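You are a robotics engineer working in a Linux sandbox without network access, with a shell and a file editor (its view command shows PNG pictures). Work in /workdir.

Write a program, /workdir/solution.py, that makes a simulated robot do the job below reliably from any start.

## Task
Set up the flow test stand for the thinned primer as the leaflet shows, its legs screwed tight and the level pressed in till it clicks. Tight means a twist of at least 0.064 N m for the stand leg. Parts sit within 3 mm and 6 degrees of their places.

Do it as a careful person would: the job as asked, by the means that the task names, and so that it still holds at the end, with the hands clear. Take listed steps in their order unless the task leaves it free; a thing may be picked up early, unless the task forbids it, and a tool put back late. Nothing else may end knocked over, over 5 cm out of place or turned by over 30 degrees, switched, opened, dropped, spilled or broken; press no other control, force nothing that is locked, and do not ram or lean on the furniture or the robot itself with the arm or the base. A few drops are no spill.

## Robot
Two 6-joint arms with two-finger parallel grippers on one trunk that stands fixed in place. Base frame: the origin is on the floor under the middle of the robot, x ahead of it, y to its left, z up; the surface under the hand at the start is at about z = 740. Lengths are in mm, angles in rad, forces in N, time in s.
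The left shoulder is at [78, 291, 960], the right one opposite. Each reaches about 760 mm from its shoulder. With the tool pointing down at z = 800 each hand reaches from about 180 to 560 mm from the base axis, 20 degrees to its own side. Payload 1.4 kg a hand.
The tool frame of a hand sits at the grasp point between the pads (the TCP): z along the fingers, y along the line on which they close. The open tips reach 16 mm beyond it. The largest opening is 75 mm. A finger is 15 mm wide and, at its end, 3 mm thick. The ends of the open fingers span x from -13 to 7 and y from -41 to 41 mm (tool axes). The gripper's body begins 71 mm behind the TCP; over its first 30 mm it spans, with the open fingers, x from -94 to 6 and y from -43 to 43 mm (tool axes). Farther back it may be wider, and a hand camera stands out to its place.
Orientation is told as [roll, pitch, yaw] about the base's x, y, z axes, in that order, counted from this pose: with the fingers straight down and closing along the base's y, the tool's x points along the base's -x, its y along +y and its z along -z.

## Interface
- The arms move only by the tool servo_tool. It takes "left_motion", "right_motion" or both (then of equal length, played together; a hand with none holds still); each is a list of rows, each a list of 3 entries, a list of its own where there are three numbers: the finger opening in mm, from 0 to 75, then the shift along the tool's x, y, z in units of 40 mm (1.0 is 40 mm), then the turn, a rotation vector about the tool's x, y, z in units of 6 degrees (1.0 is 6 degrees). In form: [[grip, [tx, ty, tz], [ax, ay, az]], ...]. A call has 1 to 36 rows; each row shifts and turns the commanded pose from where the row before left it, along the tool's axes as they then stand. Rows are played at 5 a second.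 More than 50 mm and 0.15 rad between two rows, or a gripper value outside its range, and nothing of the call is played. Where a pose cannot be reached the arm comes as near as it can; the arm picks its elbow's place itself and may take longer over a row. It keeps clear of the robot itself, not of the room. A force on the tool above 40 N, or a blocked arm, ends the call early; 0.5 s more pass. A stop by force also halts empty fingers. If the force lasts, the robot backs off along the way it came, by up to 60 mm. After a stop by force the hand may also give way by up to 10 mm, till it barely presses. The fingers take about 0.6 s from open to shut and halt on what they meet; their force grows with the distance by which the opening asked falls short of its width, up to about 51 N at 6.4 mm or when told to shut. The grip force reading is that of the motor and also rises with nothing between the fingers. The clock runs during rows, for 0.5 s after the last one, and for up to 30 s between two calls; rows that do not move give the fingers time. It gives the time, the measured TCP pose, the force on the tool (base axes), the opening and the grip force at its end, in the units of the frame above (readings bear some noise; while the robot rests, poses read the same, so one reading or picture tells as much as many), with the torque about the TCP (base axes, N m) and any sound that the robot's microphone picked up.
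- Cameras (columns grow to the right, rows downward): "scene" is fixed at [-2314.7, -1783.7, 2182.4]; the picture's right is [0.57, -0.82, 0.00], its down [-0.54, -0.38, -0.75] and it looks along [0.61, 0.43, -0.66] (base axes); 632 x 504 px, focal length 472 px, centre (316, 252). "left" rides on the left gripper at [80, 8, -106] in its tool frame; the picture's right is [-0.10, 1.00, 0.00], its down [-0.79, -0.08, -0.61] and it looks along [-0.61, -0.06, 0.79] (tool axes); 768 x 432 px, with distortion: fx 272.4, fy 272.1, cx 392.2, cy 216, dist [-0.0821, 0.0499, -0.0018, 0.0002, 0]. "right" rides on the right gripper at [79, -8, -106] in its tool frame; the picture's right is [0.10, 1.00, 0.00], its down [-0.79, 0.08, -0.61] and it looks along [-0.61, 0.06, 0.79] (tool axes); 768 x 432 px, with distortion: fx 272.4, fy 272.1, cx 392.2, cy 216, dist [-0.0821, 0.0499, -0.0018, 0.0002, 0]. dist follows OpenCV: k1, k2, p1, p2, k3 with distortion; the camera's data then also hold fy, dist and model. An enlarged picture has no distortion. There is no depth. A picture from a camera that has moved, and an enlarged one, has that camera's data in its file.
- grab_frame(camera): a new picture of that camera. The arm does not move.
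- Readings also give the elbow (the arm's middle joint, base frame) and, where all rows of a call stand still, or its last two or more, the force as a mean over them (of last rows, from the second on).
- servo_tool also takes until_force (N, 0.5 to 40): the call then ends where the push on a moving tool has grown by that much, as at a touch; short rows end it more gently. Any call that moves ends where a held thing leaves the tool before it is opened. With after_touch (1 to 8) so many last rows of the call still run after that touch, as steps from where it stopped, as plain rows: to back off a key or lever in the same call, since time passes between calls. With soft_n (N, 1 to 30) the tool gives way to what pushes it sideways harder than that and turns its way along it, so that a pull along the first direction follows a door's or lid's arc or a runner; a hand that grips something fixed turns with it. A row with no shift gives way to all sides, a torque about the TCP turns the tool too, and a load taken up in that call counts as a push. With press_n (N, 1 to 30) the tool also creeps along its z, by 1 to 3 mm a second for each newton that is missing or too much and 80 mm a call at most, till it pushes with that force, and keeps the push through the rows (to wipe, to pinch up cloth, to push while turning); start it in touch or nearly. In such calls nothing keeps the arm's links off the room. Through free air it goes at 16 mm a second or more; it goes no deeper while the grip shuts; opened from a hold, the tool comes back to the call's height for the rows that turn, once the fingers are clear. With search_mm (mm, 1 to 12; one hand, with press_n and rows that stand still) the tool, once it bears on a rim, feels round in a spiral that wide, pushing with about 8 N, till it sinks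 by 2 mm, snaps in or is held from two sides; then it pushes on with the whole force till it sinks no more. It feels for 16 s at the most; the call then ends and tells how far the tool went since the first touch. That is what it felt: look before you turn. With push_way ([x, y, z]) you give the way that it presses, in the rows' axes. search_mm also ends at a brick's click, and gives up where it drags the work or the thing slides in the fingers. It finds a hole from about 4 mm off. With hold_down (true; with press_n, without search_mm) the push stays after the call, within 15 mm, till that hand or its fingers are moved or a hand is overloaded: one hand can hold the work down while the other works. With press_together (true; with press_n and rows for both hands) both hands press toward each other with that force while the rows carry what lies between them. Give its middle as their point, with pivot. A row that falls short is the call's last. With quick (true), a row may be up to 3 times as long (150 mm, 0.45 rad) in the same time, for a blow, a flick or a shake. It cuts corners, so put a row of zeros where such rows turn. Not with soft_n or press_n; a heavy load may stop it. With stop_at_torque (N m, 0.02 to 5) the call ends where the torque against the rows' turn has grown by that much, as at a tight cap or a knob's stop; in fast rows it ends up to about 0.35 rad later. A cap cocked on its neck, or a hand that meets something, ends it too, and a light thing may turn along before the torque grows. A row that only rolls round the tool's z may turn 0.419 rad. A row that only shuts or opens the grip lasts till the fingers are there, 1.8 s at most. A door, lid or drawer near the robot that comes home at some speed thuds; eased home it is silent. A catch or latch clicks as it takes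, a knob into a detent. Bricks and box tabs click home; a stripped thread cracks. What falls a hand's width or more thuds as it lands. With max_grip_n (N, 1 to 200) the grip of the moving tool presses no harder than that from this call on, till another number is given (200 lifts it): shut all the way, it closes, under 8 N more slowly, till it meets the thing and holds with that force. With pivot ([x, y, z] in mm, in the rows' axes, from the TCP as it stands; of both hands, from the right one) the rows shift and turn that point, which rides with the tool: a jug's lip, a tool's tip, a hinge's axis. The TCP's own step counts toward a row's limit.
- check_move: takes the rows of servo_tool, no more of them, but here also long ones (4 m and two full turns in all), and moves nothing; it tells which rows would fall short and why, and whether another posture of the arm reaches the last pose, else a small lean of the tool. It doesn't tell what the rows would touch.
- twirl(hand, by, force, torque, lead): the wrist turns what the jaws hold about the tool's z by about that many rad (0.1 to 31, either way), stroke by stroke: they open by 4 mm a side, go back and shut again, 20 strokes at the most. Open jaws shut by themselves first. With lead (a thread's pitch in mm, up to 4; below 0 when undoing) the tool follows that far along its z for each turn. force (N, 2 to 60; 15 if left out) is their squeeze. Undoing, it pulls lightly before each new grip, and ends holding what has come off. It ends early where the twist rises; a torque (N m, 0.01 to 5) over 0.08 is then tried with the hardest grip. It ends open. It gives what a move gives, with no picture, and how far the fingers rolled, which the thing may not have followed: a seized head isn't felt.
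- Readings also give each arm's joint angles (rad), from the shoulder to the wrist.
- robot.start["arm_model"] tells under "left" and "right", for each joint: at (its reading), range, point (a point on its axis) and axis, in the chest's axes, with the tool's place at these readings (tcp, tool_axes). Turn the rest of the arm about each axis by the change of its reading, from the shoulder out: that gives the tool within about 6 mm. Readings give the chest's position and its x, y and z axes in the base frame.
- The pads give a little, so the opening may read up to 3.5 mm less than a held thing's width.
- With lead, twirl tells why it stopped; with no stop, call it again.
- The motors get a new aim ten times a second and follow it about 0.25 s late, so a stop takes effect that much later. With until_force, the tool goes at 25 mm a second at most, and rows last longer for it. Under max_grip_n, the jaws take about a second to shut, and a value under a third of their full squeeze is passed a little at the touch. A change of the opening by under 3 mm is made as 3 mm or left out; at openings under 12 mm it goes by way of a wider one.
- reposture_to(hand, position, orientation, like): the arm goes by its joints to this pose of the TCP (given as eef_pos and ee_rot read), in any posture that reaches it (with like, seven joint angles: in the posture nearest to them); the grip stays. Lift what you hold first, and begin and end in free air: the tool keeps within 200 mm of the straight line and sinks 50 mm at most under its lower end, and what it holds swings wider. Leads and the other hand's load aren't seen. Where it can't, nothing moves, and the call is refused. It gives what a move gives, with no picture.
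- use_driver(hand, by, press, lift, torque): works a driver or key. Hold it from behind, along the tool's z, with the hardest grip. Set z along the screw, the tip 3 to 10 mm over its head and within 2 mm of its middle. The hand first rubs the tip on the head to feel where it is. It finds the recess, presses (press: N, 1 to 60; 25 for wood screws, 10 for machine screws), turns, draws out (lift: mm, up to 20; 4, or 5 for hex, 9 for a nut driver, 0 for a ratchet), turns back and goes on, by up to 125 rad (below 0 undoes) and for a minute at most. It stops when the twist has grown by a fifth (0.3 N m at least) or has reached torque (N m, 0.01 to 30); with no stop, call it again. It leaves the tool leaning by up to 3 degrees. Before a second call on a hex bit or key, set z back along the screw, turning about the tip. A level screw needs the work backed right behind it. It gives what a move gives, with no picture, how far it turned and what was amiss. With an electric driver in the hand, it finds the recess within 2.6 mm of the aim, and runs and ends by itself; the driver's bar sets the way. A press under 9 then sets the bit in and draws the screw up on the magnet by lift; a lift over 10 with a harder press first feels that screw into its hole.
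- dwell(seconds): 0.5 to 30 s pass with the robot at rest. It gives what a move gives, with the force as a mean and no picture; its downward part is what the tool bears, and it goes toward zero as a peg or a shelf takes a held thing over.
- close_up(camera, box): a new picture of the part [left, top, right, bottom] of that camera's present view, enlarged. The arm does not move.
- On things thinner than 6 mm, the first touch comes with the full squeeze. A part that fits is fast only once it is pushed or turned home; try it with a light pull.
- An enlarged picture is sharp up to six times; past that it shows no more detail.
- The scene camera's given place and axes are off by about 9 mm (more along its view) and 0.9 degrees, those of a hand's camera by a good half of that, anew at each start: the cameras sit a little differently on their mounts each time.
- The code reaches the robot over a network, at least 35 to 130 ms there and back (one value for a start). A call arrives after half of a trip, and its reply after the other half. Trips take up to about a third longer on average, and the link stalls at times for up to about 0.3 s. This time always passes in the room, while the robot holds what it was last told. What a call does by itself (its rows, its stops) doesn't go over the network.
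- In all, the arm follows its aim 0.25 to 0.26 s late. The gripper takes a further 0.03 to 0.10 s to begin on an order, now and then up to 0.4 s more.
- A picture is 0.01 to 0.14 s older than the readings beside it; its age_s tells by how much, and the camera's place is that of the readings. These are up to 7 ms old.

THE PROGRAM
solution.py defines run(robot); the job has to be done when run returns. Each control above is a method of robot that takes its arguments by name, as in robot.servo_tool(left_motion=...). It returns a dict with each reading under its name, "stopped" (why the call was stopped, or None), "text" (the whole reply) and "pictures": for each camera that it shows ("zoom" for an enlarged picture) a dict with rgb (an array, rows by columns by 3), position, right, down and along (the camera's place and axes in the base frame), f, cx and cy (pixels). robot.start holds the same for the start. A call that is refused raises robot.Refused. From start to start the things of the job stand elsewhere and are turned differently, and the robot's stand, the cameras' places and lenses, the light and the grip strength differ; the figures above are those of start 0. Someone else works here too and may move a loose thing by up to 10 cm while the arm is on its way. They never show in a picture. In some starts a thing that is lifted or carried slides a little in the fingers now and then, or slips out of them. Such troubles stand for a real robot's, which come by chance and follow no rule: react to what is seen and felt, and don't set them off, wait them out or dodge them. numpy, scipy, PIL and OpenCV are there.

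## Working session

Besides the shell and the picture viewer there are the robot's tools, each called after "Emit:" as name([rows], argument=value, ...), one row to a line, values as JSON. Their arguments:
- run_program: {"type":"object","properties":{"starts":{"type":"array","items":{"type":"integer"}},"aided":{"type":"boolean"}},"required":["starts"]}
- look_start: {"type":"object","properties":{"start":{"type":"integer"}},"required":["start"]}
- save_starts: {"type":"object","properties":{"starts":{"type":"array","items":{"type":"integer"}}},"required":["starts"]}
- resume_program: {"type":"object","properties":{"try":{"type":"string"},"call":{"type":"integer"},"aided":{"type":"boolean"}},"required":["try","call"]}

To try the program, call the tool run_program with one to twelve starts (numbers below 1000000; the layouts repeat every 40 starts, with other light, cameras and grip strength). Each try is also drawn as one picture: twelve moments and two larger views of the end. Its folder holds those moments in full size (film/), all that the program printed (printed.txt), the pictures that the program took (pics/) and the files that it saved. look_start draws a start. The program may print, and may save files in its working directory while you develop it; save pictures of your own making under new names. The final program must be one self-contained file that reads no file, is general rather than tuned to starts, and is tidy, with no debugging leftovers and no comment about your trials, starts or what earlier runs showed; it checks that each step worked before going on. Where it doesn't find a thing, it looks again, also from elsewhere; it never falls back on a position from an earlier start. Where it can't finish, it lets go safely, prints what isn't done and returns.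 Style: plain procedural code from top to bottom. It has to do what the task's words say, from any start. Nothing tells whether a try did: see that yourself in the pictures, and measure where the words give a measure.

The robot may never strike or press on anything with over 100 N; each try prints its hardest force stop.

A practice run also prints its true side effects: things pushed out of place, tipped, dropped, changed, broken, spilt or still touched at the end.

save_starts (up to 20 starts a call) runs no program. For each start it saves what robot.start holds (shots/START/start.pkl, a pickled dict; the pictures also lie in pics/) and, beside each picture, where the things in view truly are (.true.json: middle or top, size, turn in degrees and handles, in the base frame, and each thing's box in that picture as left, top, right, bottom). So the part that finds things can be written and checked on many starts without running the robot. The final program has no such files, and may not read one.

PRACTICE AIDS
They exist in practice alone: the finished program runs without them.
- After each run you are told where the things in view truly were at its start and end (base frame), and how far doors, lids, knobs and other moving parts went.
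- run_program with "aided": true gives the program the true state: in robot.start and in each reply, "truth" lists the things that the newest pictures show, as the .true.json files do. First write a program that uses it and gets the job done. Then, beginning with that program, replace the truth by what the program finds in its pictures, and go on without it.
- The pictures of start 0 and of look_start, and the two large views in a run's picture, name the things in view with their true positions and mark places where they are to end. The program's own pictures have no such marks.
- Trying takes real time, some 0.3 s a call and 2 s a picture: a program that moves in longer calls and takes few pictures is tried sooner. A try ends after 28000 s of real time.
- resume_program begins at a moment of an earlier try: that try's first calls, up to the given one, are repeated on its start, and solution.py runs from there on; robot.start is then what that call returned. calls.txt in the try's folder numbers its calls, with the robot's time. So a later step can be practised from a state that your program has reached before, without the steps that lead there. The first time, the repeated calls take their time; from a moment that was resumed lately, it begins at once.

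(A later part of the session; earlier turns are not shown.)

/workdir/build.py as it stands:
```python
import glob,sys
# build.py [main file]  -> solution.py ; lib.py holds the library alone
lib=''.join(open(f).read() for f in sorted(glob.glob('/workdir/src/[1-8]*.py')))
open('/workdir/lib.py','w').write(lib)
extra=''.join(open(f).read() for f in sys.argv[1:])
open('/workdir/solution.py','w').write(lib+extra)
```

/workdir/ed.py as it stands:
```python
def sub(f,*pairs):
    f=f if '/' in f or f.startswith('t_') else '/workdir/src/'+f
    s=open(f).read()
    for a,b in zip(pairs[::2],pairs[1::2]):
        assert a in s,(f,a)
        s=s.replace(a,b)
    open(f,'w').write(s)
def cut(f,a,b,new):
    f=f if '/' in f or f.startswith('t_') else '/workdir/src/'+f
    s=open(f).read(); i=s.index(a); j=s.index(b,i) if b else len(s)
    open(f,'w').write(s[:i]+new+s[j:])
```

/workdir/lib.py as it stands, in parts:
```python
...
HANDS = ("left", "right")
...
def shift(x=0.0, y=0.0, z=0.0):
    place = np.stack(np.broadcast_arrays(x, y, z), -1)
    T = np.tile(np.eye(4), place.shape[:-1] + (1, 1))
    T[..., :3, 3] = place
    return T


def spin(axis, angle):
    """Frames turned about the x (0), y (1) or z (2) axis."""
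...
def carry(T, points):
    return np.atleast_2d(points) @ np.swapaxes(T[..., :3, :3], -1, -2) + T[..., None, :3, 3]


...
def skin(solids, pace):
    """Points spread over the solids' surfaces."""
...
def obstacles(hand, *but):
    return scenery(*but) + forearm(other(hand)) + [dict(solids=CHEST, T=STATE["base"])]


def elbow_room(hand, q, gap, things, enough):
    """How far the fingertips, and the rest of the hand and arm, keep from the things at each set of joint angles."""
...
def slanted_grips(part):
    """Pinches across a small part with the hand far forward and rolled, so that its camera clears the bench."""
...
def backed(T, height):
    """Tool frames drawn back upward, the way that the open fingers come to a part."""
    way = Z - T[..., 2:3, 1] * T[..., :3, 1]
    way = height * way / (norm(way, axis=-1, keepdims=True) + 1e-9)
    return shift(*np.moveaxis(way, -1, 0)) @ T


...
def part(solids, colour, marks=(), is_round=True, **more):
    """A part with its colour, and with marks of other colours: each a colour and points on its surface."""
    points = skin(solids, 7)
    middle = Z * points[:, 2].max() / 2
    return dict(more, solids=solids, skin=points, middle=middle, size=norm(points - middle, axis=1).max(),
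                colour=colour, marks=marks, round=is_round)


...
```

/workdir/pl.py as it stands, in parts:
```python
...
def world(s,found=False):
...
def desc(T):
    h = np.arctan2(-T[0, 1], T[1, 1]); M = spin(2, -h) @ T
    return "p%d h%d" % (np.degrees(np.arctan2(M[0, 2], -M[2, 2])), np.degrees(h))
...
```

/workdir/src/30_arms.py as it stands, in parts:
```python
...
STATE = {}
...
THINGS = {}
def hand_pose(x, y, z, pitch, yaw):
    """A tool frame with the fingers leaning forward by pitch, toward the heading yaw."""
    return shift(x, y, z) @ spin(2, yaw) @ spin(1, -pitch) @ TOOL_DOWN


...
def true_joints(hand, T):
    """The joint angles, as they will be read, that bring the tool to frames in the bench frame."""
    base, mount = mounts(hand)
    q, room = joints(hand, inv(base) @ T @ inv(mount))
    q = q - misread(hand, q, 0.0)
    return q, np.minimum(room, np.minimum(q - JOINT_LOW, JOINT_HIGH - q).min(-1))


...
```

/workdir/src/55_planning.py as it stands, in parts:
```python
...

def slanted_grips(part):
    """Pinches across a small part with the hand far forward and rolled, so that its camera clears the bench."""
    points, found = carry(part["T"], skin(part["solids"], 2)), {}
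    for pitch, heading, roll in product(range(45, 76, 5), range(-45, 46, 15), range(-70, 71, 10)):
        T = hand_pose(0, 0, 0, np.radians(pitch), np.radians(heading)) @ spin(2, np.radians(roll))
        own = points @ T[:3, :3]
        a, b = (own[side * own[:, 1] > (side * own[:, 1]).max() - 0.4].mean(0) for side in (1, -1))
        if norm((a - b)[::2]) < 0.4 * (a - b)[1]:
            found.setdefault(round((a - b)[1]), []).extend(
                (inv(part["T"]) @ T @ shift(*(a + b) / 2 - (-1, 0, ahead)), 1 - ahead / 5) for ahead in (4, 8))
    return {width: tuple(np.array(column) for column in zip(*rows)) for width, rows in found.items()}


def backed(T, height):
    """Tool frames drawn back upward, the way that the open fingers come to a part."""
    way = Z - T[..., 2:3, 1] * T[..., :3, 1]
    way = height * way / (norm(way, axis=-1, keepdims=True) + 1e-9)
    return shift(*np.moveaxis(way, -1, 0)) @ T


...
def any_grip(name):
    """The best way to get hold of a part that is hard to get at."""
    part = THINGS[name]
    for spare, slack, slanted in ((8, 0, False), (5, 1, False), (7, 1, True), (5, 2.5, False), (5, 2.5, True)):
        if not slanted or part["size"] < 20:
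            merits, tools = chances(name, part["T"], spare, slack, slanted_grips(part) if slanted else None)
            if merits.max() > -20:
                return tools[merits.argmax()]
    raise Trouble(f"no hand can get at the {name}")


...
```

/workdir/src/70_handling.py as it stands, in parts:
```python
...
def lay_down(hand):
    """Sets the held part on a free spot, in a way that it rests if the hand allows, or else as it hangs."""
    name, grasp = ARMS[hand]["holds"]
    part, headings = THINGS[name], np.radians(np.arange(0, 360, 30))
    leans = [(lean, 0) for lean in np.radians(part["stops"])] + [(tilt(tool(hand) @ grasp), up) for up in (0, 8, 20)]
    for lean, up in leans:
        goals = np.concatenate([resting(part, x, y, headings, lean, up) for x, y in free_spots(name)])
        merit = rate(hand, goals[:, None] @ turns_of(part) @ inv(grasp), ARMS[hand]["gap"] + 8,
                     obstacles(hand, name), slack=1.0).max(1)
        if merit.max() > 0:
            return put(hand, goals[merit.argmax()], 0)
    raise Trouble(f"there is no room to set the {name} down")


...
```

View /workdir/v/a.png

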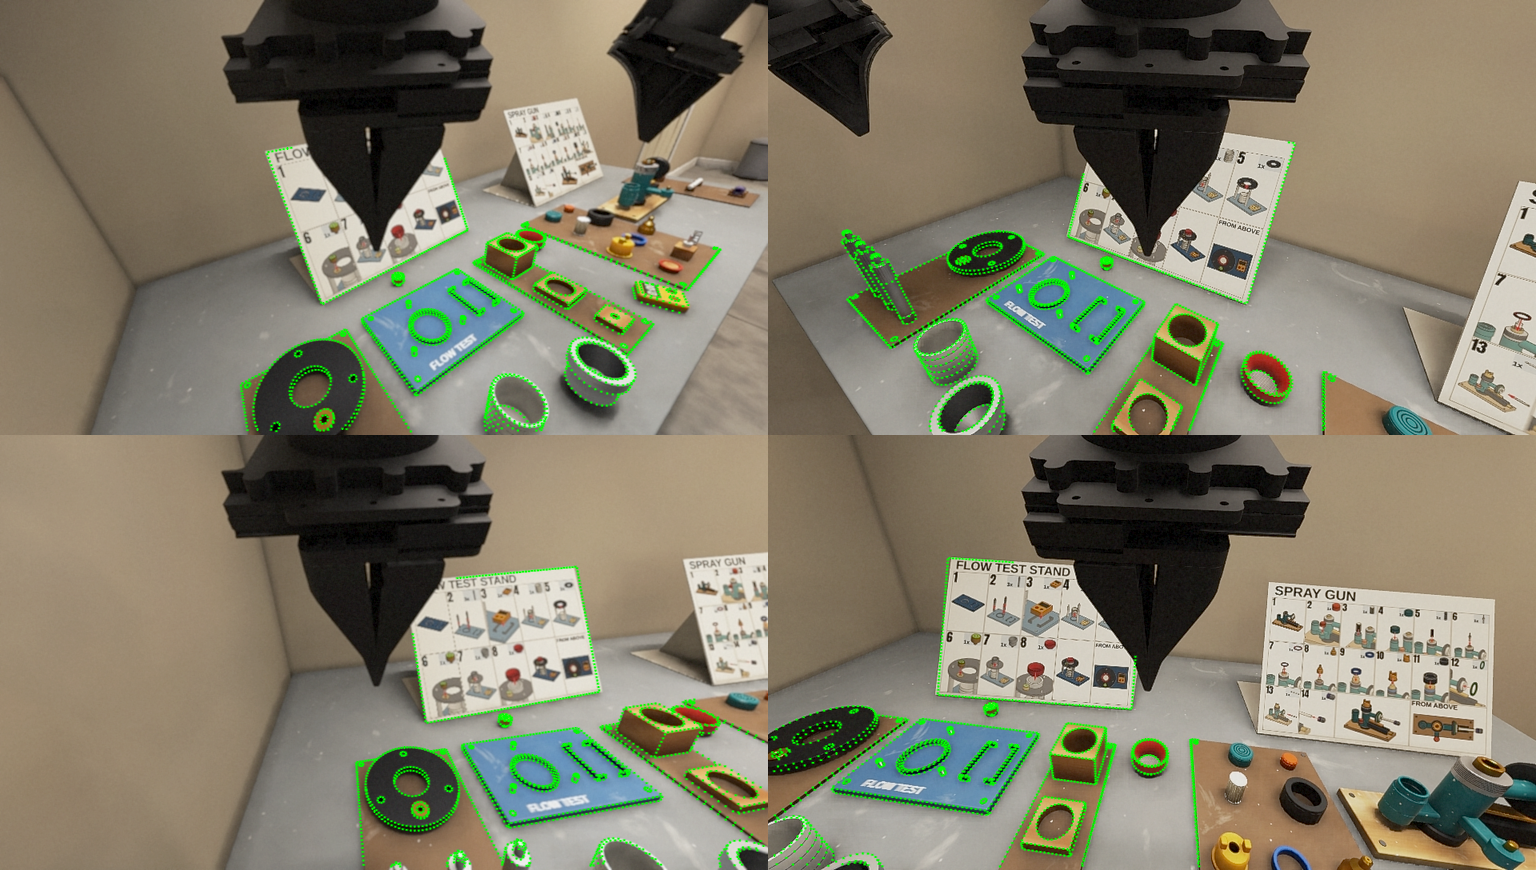

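```bash
cd /workdir; cat > /tmp/q19.py <<'EOF'
import sys; sys.path.insert(0,'/workdir')
from pl import *
pics=world(19,True)
P=THINGS['level']; print(inv(STATE['base'])[:3,3])
pts=carry(P['T'],skin(P['solids'],2))
res=[]
for hand in HANDS:
    things=obstacles(hand)
    for pitch in range(40,91,5):
      for heading in range(-60,61,10):
        for roll in range(-100,101,10):
          T0=hand_pose(0,0,0,np.radians(pitch),np.radians(heading))@spin(2,np.radians(roll))
          for ahead in (4,8,11):
            T=shift(*P['T'][:2,3],14.5)@T0@shift(1,0,-ahead)
            q,room=true_joints(hand,T)
            if room>-0.05: res.append((hand,pitch,heading,roll,ahead,room,q,T))
    r=[x for x in res if x[0]==hand]
    if r:
        tips,body=elbow_room(hand,np.array([x[6] for x in r]),27,things,(5,20))
        o=sorted(zip(r,tips,body),key=lambda z:-min(z[0][5]*100,z[2]))[:14]
        for x,t,b in o: print(x[:5],'room %.3f tips %.1f body %.1f'%(x[5],t,b),x[6],'T21 %.2f'%x[7][2,1])
EOF
python3 /tmp/q19.py
```

```text
[577.66  40.35 743.35]
('left', 50, -50, 60, 11) room 0.108 tips -2.3 body 11.0 [-0.36  1.41  0.67  0.27 -0.38  1.37] T21 0.66
('left', 45, -10, -80, 11) room 0.112 tips -1.3 body 10.8 [-0.37  1.41  0.67  0.3   0.14 -1.56] T21 -0.70
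('left', 45, -40, 80, 11) room 0.105 tips -1.3 body 11.7 [-0.41  1.41  0.66  0.32 -0.2   1.58] T21 0.70
('left', 50, -50, 70, 11) room 0.187 tips -2.3 body 10.0 [-0.36  1.38  0.75  0.21 -0.38  1.54] T21 0.72
('left', 50, 10, -70, 11) room 0.105 tips -2.3 body 10.0 [-0.46  1.42  0.66  0.3   0.47 -1.69] T21 -0.72
('left', 45, -40, 90, 11) room 0.183 tips -0.6 body 9.5 [-0.41  1.38  0.75  0.26 -0.2   1.75] T21 0.71
('left', 45, 0, -80, 11) room 0.095 tips -1.3 body 12.3 [-0.41  1.41  0.65  0.35  0.28 -1.72] T21 -0.70
('left', 45, -30, 90, 11) room 0.142 tips -0.6 body 9.4 [-0.45  1.4   0.71  0.26 -0.05  1.6 ] T21 0.71
('left', 45, -10, -90, 11) room 0.189 tips -0.6 body 9.4 [-0.38  1.38  0.76  0.24  0.14 -1.74] T21 -0.71
('left', 45, -20, -90, 11) room 0.118 tips -0.6 body 9.4 [-0.34  1.42  0.68  0.27 -0.01 -1.59] T21 -0.71
('left', 50, 0, -60, 11) room 0.152 tips -2.3 body 9.2 [-0.42  1.39  0.72  0.22  0.32 -1.35] T21 -0.66
('left', 50, -20, -60, 11) room 0.129 tips -2.3 body 9.1 [-0.35  1.41  0.69  0.18 -0.01 -1.07] T21 -0.66
('left', 45, -20, -100, 11) room 0.194 tips -1.1 body 8.8 [-0.34  1.39  0.76  0.22 -0.01 -1.76] T21 -0.70
('left', 50, -30, 50, 11) room 0.087 tips -1.8 body 8.7 [-0.43  1.42  0.64  0.22 -0.07  0.91] T21 0.59
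('right', 50, 20, 90, 11) room 0.217 tips -1.3 body 10.4 [ 0.42  1.39  0.78  0.06 -0.03  1.63] T21 0.77
('right', 50, 10, 70, 11) room 0.115 tips -2.4 body 10.0 [ 0.46  1.42  0.67  0.17 -0.2   1.42] T21 0.72
('right', 50, 50, -80, 11) room 0.161 tips -2.0 body 9.8 [ 0.44  1.4   0.72  0.15  0.34 -1.67] T21 -0.75
('right', 50, 40, -80, 11) room 0.186 tips -2.0 body 9.8 [ 0.48  1.39  0.75  0.1   0.18 -1.52] T21 -0.75
('right', 50, 20, 80, 11) room 0.151 tips -2.0 body 9.8 [ 0.42  1.41  0.71  0.11 -0.04  1.45] T21 0.75
('right', 50, 10, 80, 11) room 0.186 tips -2.0 body 9.8 [ 0.46  1.39  0.75  0.11 -0.2   1.6 ] T21 0.75
('right', 50, 0, 80, 11) room 0.125 tips -2.0 body 9.8 [ 0.5   1.42  0.68  0.2  -0.36  1.75] T21 0.75
('right', 50, 50, -70, 11) room 0.089 tips -2.4 body 10.0 [ 0.44  1.43  0.63  0.21  0.34 -1.49] T21 -0.72
('right', 50, 30, 90, 11) room 0.089 tips -1.3 body 10.4 [0.38 1.46 0.63 0.14 0.13 1.49] T21 0.77
('right', 50, 40, -70, 11) room 0.117 tips -2.4 body 8.8 [ 0.48  1.42  0.67  0.15  0.18 -1.35] T21 -0.72
('right', 50, 50, -80, 8) room 0.128 tips -4.0 body 8.7 [ 0.44  1.43  0.68  0.17  0.34 -1.67] T21 -0.75
('right', 45, 20, 100, 11) room 0.085 tips -1.1 body 8.7 [ 0.42  1.44  0.63  0.25 -0.03  1.81] T21 0.70
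('right', 50, 20, 90, 8) room 0.181 tips -3.2 body 8.4 [ 0.42  1.41  0.74  0.08 -0.03  1.63] T21 0.77
('right', 50, 10, 90, 8) room 0.216 tips -3.2 body 8.4 [ 0.46  1.39  0.78  0.08 -0.2   1.77] T21 0.77
```

```bash
cd /workdir; cat > /tmp/q19.py <<'EOF'
import sys; sys.path.insert(0,'/workdir')
from pl import *
pics=world(19,True)
P=THINGS['level']; print(inv(STATE['base'])[:3,3])
pts=carry(P['T'],skin(P['solids'],2))
res=[]
for hand in HANDS:
    things=obstacles(hand)
    for pitch in np.arange(30,71,2.5):
      for heading in range(-60,61,7):
        for roll in range(-60,61,10):
          T0=hand_pose(0,0,0,np.radians(pitch),np.radians(heading))@spin(2,np.radians(roll))
          own=pts@T0[:3,:3]
          a, b = (own[side * own[:, 1] > (side * own[:, 1]).max() - 0.4].mean(0) for side in (1, -1))
          for ahead in (8,11):
            T=T0@shift(*(a+b)/2-(-1,0,ahead))
            q,room=true_joints(hand,T)
            if room>-0.03: res.append((hand,pitch,heading,roll,ahead,room,q,T,norm((a - b)[::2])/(a - b)[1],(a-b)[1]))
    r=[x for x in res if x[0]==hand]
    if r:
        tips,body=elbow_room(hand,np.array([x[6] for x in r]),29,things,(5,20))
        o=sorted(zip(r,tips,body),key=lambda z:-min(z[0][5]*100+3,z[2],3*z[1]+6))[:16]
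        for x,t,b in o: print(x[:5],'room %.3f tips %.1f body %.1f'%(x[5],t,b),x[6],'T21 %.2f slope %.2f w %.1f'%(x[7][2,1],x[8],x[9]))
EOF
python3 /tmp/q19.py
```

```text
[577.66  40.35 743.35]
('left', np.float64(50.0), -39, 40, 11) room 0.027 tips -1.5 body 6.1 [-0.39  1.46  0.55  0.3  -0.22  0.86] T21 0.49 slope 0.02 w 24.4
('left', np.float64(50.0), -32, 40, 11) room 0.034 tips -1.5 body 7.3 [-0.42  1.45  0.56  0.27 -0.11  0.77] T21 0.49 slope 0.02 w 24.4
('left', np.float64(50.0), -46, 40, 11) room -0.013 tips -1.6 body 6.1 [-0.37  1.49  0.47  0.37 -0.33  0.97] T21 0.49 slope 0.02 w 24.5
('left', np.float64(50.0), -25, 40, 11) room 0.002 tips -1.6 body 1.0 [-0.44  1.48  0.5   0.3   0.    0.67] T21 0.49 slope 0.02 w 24.5
('left', np.float64(50.0), -32, 30, 11) room -0.014 tips -0.2 body 0.9 [-0.41  1.49  0.47  0.33 -0.12  0.6 ] T21 0.38 slope 0.10 w 24.4
('left', np.float64(50.0), -4, -40, 11) room 0.023 tips -1.5 body 0.9 [-0.42  1.46  0.54  0.31  0.26 -0.95] T21 -0.49 slope 0.02 w 24.4
('left', np.float64(50.0), -18, -40, 11) room 0.037 tips -1.5 body 0.9 [-0.37  1.45  0.56  0.26  0.04 -0.76] T21 -0.49 slope 0.02 w 24.5
('left', np.float64(52.5), -39, 40, 11) room 0.142 tips -1.8 body 0.6 [-0.39  1.39  0.71  0.16 -0.23  0.86] T21 0.51 slope 0.03 w 24.4
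('left', np.float64(52.5), -32, 40, 11) room 0.154 tips -1.8 body 5.5 [-0.41  1.39  0.72  0.13 -0.11  0.76] T21 0.51 slope 0.03 w 24.4
('left', np.float64(50.0), -11, -40, 11) room 0.046 tips -1.5 body 0.5 [-0.39  1.44  0.58  0.27  0.15 -0.85] T21 -0.49 slope 0.02 w 24.4
('left', np.float64(52.5), -39, 30, 11) room 0.082 tips -0.5 body -0.3 [-0.38  1.42  0.63  0.2  -0.24  0.69] T21 0.40 slope 0.09 w 24.4
('left', np.float64(52.5), -53, 40, 11) room 0.006 tips -1.8 body -0.4 [-0.34  1.48  0.51  0.33 -0.45  1.06] T21 0.51 slope 0.04 w 24.4
('left', np.float64(47.5), -39, 50, 11) room -0.014 tips -2.1 body 7.4 [-0.4   1.49  0.47  0.39 -0.2   1.04] T21 0.56 slope 0.10 w 24.3
('left', np.float64(47.5), -11, -50, 11) room -0.003 tips -2.1 body 8.9 [-0.38  1.48  0.49  0.36  0.14 -1.03] T21 -0.56 slope 0.10 w 24.3
('left', np.float64(47.5), -32, 50, 11) room -0.024 tips -2.1 body 9.0 [-0.43  1.5   0.44  0.38 -0.1   0.94] T21 0.56 slope 0.10 w 24.3
('left', np.float64(52.5), -46, 40, 11) room 0.099 tips -1.8 body -0.4 [-0.36  1.42  0.65  0.21 -0.34  0.95] T21 0.51 slope 0.04 w 24.5
('right', np.float64(52.5), 38, -40, 11) room 0.023 tips -1.8 body 5.5 [ 0.47  1.47  0.53  0.19  0.17 -0.8 ] T21 -0.51 slope 0.04 w 24.4
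('right', np.float64(52.5), 45, -40, 11) room 0.007 tips -1.9 body 5.5 [ 0.45  1.49  0.5   0.22  0.28 -0.9 ] T21 -0.51 slope 0.04 w 24.5
('right', np.float64(52.5), 31, -40, 11) room 0.005 tips -1.8 body -0.5 [ 0.5   1.49  0.5   0.2   0.05 -0.71] T21 -0.51 slope 0.03 w 24.4
('right', np.float64(55.0), 45, -40, 11) room 0.111 tips -2.1 body -1.0 [ 0.44  1.43  0.66  0.08  0.29 -0.89] T21 -0.53 slope 0.06 w 24.3
('right', np.float64(55.0), 52, -40, 11) room 0.041 tips -2.1 body -1.0 [ 0.42  1.47  0.56  0.17  0.41 -0.98] T21 -0.53 slope 0.06 w 24.4
('right', np.float64(55.0), 38, -40, 11) room 0.134 tips -2.1 body -1.1 [ 0.47  1.41  0.69  0.05  0.17 -0.8 ] T21 -0.53 slope 0.06 w 24.4
('right', np.float64(50.0), 45, -50, 11) room -0.029 tips -2.5 body 8.0 [ 0.45  1.52  0.42  0.32  0.27 -1.08] T21 -0.59 slope 0.13 w 24.2
('right', np.float64(50.0), 38, -50, 11) room -0.026 tips -2.6 body 11.9 [ 0.48  1.52  0.43  0.29  0.16 -0.98] T21 -0.59 slope 0.13 w 24.2
('right', np.float64(52.5), 17, 50, 11) room 0.081 tips -2.8 body -1.1 [ 0.44  1.44  0.62  0.13 -0.1   0.98] T21 0.61 slope 0.15 w 24.0
('right', np.float64(52.5), 45, -50, 11) room 0.077 tips -2.8 body 7.4 [ 0.45  1.44  0.62  0.16  0.28 -1.07] T21 -0.61 slope 0.16 w 24.1
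('right', np.float64(52.5), 52, -50, 11) room 0.020 tips -2.8 body 5.3 [ 0.43  1.48  0.53  0.24  0.39 -1.17] T21 -0.61 slope 0.15 w 24.1
('right', np.float64(52.5), 38, -50, 11) room 0.089 tips -2.8 body 8.8 [ 0.48  1.43  0.63  0.13  0.16 -0.97] T21 -0.61 slope 0.15 w 24.1
('right', np.float64(52.5), 31, -50, 11) room 0.049 tips -2.8 body 5.8 [ 0.51  1.46  0.58  0.15  0.04 -0.88] T21 -0.61 slope 0.15 w 24.2
('right', np.float64(52.5), 24, -50, 11) room -0.019 tips -2.8 body 2.5 [ 0.53  1.52  0.45  0.22 -0.07 -0.79] T21 -0.61 slope 0.15 w 24.1
('right', np.float64(52.5), 10, 50, 11) room 0.076 tips -2.8 body -1.0 [ 0.47  1.44  0.62  0.16 -0.22  1.07] T21 0.61 slope 0.15 w 24.2
('right', np.float64(52.5), 24, 50, 11) room 0.041 tips -2.9 body 2.5 [0.42 1.47 0.56 0.16 0.02 0.89] T21 0.61 slope 0.16 w 24.1
```

```bash
cd /workdir; cat > tmp_a.py <<'EOF'
from ed import *
sub('55_planning.py',
'product(range(45, 76, 5), range(-45, 46, 15), range(-70, 71, 10))','product(np.arange(40, 76, 2.5), range(-50, 51, 10), range(-90, 91, 10))',
'for ahead in (4, 8))','for ahead in (4, 8, 10.5))')
EOF
python3 tmp_a.py; python3 build.py; time python3 pl.py 19
```

```text
19 FAIL no hand can get at the level
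real	0m7.373s
user	0m9.514s
sys	0m0.132s
```

```bash
cd /workdir; cat > /tmp/q19.py <<'EOF'
import sys; sys.path.insert(0,'/workdir')
from pl import *
pics=world(19,True)
P=THINGS['level']
C=slanted_grips(P); print({k:len(v[0]) for k,v in C.items()})
for hand in HANDS:
  out=[]
  for w,(G,hold) in C.items():
    T=P['T']@G
    q,room=true_joints(hand,T)
    g=np.flatnonzero(room>0.0)
    if not len(g): continue
    rows=[]
    for h in (0,14,32,55):
        qq,rr=true_joints(hand,backed(T[g],h))
        tips,body=elbow_room(hand,qq,w+5,obstacles(hand),(5,20)); rows.append((rr,tips,body))
    rows=np.array(rows)
    for j,i in enumerate(g): out.append((min(rows[:,0,j].min()*100+3,rows[:,2,j].min(),3*rows[:,1,j].min()+9),w,desc(T[i]),T[i][2,1],hold[i],rows[:,:,j].T.ravel()))
  for o in sorted(out,key=lambda o:-o[0])[:8]: print(hand,*o)
EOF
python3 /tmp/q19.py
```

```text
{24: 6039, 23: 1056, 22: 495, 25: 1815}
left 3.5139206979035364 24 p46 h-68 0.49240387650610395 -1.1 [ 0.02  0.1   0.19  0.3  -1.83  4.36  5.    5.    5.83 14.99 20.   20.  ]
left 3.513167064407895 24 p46 h-58 0.49240387650610395 -1.1 [ 0.02  0.09  0.16  0.23 -1.83  4.37  5.    5.    5.58 12.81 20.   20.  ]
left 2.7233525386338986 24 p49 h-57 0.5099576972426346 -1.1 [ 0.14  0.2   0.27  0.35 -2.09  4.26  5.    5.    3.25  6.15 20.   20.  ]
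left 0.5931316583829567 24 p46 h18 -0.49240387650610395 -1.1 [ 0.04  0.11  0.2   0.29 -1.86  4.31  5.    5.    0.59  8.77 20.   20.  ]
left 0.5927305186111465 24 p46 h8 -0.49240387650610395 -1.1 [ 0.01  0.07  0.13  0.19 -1.86  4.31  5.    5.    0.59  8.24 20.   20.  ]
left 0.5712885277683011 24 p43 h-77 0.5868240888334652 -1.1 [ 0.09  0.2   0.33  0.47 -2.81  4.15  5.    5.    4.64 12.17 20.   20.  ]
left 0.5699534838492593 24 p43 h-67 0.5868240888334652 -1.1 [ 0.08  0.17  0.27  0.39 -2.81  4.16  5.    5.    8.51 17.59 20.   20.  ]
left 0.5697547344535501 24 p43 h27 -0.5868240888334652 -1.1 [ 0.11  0.21  0.33  0.47 -2.81  4.18  5.    5.    5.52 12.36 20.   20.  ]
right 2.624458460255438 24 p49 h67 -0.5099576972426346 -1.1 [ 0.01  0.09  0.18  0.28 -2.13  4.28  5.    5.    5.19 11.26 17.95 20.  ]
right -0.4310322078860267 24 p46 h-15 0.6077439177599803 -1.1 [ 0.06  0.16  0.27  0.39 -3.14  3.98  5.    5.    0.8  11.39 20.   20.  ]
right -0.5042105058738606 24 p46 h65 -0.6077439177599803 -1.1 [ 0.04  0.12  0.22  0.33 -3.17  3.99  5.    5.    5.49 13.3  18.79 20.  ]
right -0.5115096397555288 24 p46 h85 -0.6077439177599803 -1.1 [ 0.03  0.15  0.3   0.47 -3.17  4.01  5.    5.    3.49  3.49  4.86 19.51]
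right -0.5126034465641602 24 p46 h75 -0.6077439177599803 -1.1 [ 0.08  0.19  0.31  0.46 -3.17  4.    5.    5.    7.58 12.21 19.15 20.  ]
right -1.3435647471417589 24 p52 h65 -0.5265407845183632 -1.1 [ 0.12  0.2   0.3   0.4  -2.38  4.2   5.    5.   -1.34  6.47 14.76 20.  ]
right -1.3487450751253043 24 p52 h75 -0.5265407845183632 -1.1 [ 0.06  0.16  0.27  0.41 -2.38  4.2   5.    5.   -1.35  6.31  7.54 14.82]
right -1.369472501750927 24 p46 h-25 0.6077439177599803 -1.1 [ 0.07  0.18  0.31  0.47 -3.15  3.97  5.    5.   -1.37  5.5  20.   20.  ]
```

```bash
cd /workdir; cat > tmp_a.py <<'EOF'
from ed import *
cut('55_planning.py','def slanted_grips(','def backed(','''def slanted_grips(part):
    """Pinches across the level's head with the hand far forward and rolled, so that its camera clears the bench."""
    points, found = skin(part["solids"], 2), {}
    points = carry(part["T"], points[points[:, 2] > 8])
    for pitch, heading, roll in product(np.arange(40, 76, 2.5), range(-50, 51, 10), range(-90, 91, 10)):
        T = hand_pose(0, 0, 0, np.radians(pitch), np.radians(heading)) @ spin(2, np.radians(roll))
        own = points @ T[:3, :3]
        a, b = (own[side * own[:, 1] > (side * own[:, 1]).max() - 0.4].mean(0) for side in (1, -1))
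        askew = norm((a - b)[::2]) / (a - b)[1]
        if askew < 0.4:
            found.setdefault(round((a - b)[1]), []).extend(
                (inv(part["T"]) @ shift(0, 0, up) @ T @ shift(*(a + b) / 2 - (-1, 0, ahead)), 1 - ahead / 5 - up / 3 - askew)
                for ahead, up in ((4, 0), (8, 0), (8, 2), (10, 1.5)))
    return {width: tuple(np.array(column) for column in zip(*rows)) for width, rows in found.items()}


''')
sub('55_planning.py','if not slanted or part["size"] < 20:','if not slanted or name == "level":')
EOF
python3 tmp_a.py; python3 build.py; python3 /tmp/q19.py; time python3 pl.py 19
```

```text
{24: 6160, 23: 2816, 22: 660}
left 8.188327751938681 24 p0 h-130 0.6755902076156602 -1.7392657584724864 [ 0.06  0.2   0.27  0.27 -0.27  5.    5.    5.   11.27 15.36 20.   20.  ]
left 8.151021608551227 23 p0 h-130 0.7071067811865475 -1.7859038274264694 [ 0.17  0.28  0.28  0.27 -0.28  4.71  5.    5.    9.8  12.74 20.   20.  ]
left 8.148888027811294 23 p0 h-120 0.7071067811865475 -1.7858106859182081 [ 0.13  0.29  0.44  0.44 -0.28  4.72  5.    5.    9.8  13.87 20.   20.  ]
left 8.111991065186094 24 p0 h80 -0.6755902076156602 -1.7447385540992382 [ 0.07  0.21  0.31  0.31 -0.3   5.    5.    5.   12.58 15.92 20.   20.  ]
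left 8.110989195001505 24 p0 h90 -0.6755902076156602 -1.7429481783145813 [ 0.05  0.15  0.14  0.13 -0.3   5.    5.    5.   10.14 15.49 20.   20.  ]
left 8.074453666262709 23 p0 h80 -0.7071067811865475 -1.7913287789229857 [ 0.18  0.32  0.31  0.31 -0.31  4.66  5.    5.    9.71 13.3  20.   20.  ]
left 8.073395572682458 23 p0 h90 -0.7071067811865475 -1.7896818768458111 [ 0.16  0.16  0.15  0.14 -0.31  4.67  5.    5.    8.54 12.93 20.   20.  ]
left 8.072887422013725 23 p0 h70 -0.7071067811865475 -1.7904637699850656 [ 0.11  0.26  0.45  0.47 -0.31  4.66  5.    5.    9.71 14.04 20.   20.  ]
right 7.078875536443293 23 p0 h140 -0.7372773368101241 -1.833930616344075 [ 0.12  0.19  0.18  0.17 -0.64  4.53  5.    5.    9.45 16.84 20.   20.  ]
right 7.0781575779706305 23 p0 h130 -0.7372773368101241 -1.833722396163419 [ 0.15  0.3   0.34  0.34 -0.64  4.53  5.    5.    8.05 17.1  20.   20.  ]
right 7.075024461119405 23 p0 h120 -0.7372773368101241 -1.8336343974863678 [ 0.08  0.24  0.44  0.49 -0.64  4.54  5.    5.    8.03 15.67 20.   20.  ]
right 6.998670944514101 23 p0 h-70 0.7372773368101241 -1.8383654551776896 [ 0.11  0.27  0.43  0.42 -0.67  4.48  5.    5.   11.41 19.44 20.   20.  ]
right 6.993797535103349 23 p0 h-80 0.7372773368101241 -1.8391601463570635 [ 0.14  0.28  0.27  0.26 -0.67  4.48  5.    5.   10.54 18.01 20.   20.  ]
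right 6.987495765011115 23 p0 h-90 0.7372773368101241 -1.8376128740960334 [ 0.09  0.11  0.1   0.09 -0.67  4.49  5.    5.   10.54 14.83 20.   20.  ]
right 6.9594374008289135 23 p0 h130 -0.7071067811865475 -1.785902700585019 [ 0.04  0.19  0.34  0.33 -0.32  4.73  5.    5.   10.86 20.   20.   20.  ]
right 6.909064659564265 23 p0 h-80 0.7071067811865475 -1.7913238073216888 [ 0.04  0.19  0.26  0.26 -0.35  4.68  5.    5.   14.04 20.   20.   20.  ]
19 FETCH level l23 p0 h80 roll -45 -> -109,-110,8 t0 4s | leg 1 l18 p50 h-14  | leg 2 l18 p40 h-15  | leg 3 l18 p29 h0  | stopwatch r44 p30 h24  | beaker l2 p29 h-30  | ring l44 p39 h-14  | level r22 p40 h89  | cup l58 p39 h-44  | sieve r58 p49 h0 
real	0m15.071s
user	0m16.129s
sys	0m0.112s
```

```bash
cd /workdir; python3 - <<'EOF'
from ed import *
sub('70_handling.py','for up in (0, 8, 20)]','for up in (0, 3, 8, 20)]')
EOF
python3 build.py t_common.py; du -sh runs; df -h . | tail -1
```

```text
4.5G	runs
/dev/vda        252G  7.1G   75G   9% /
```

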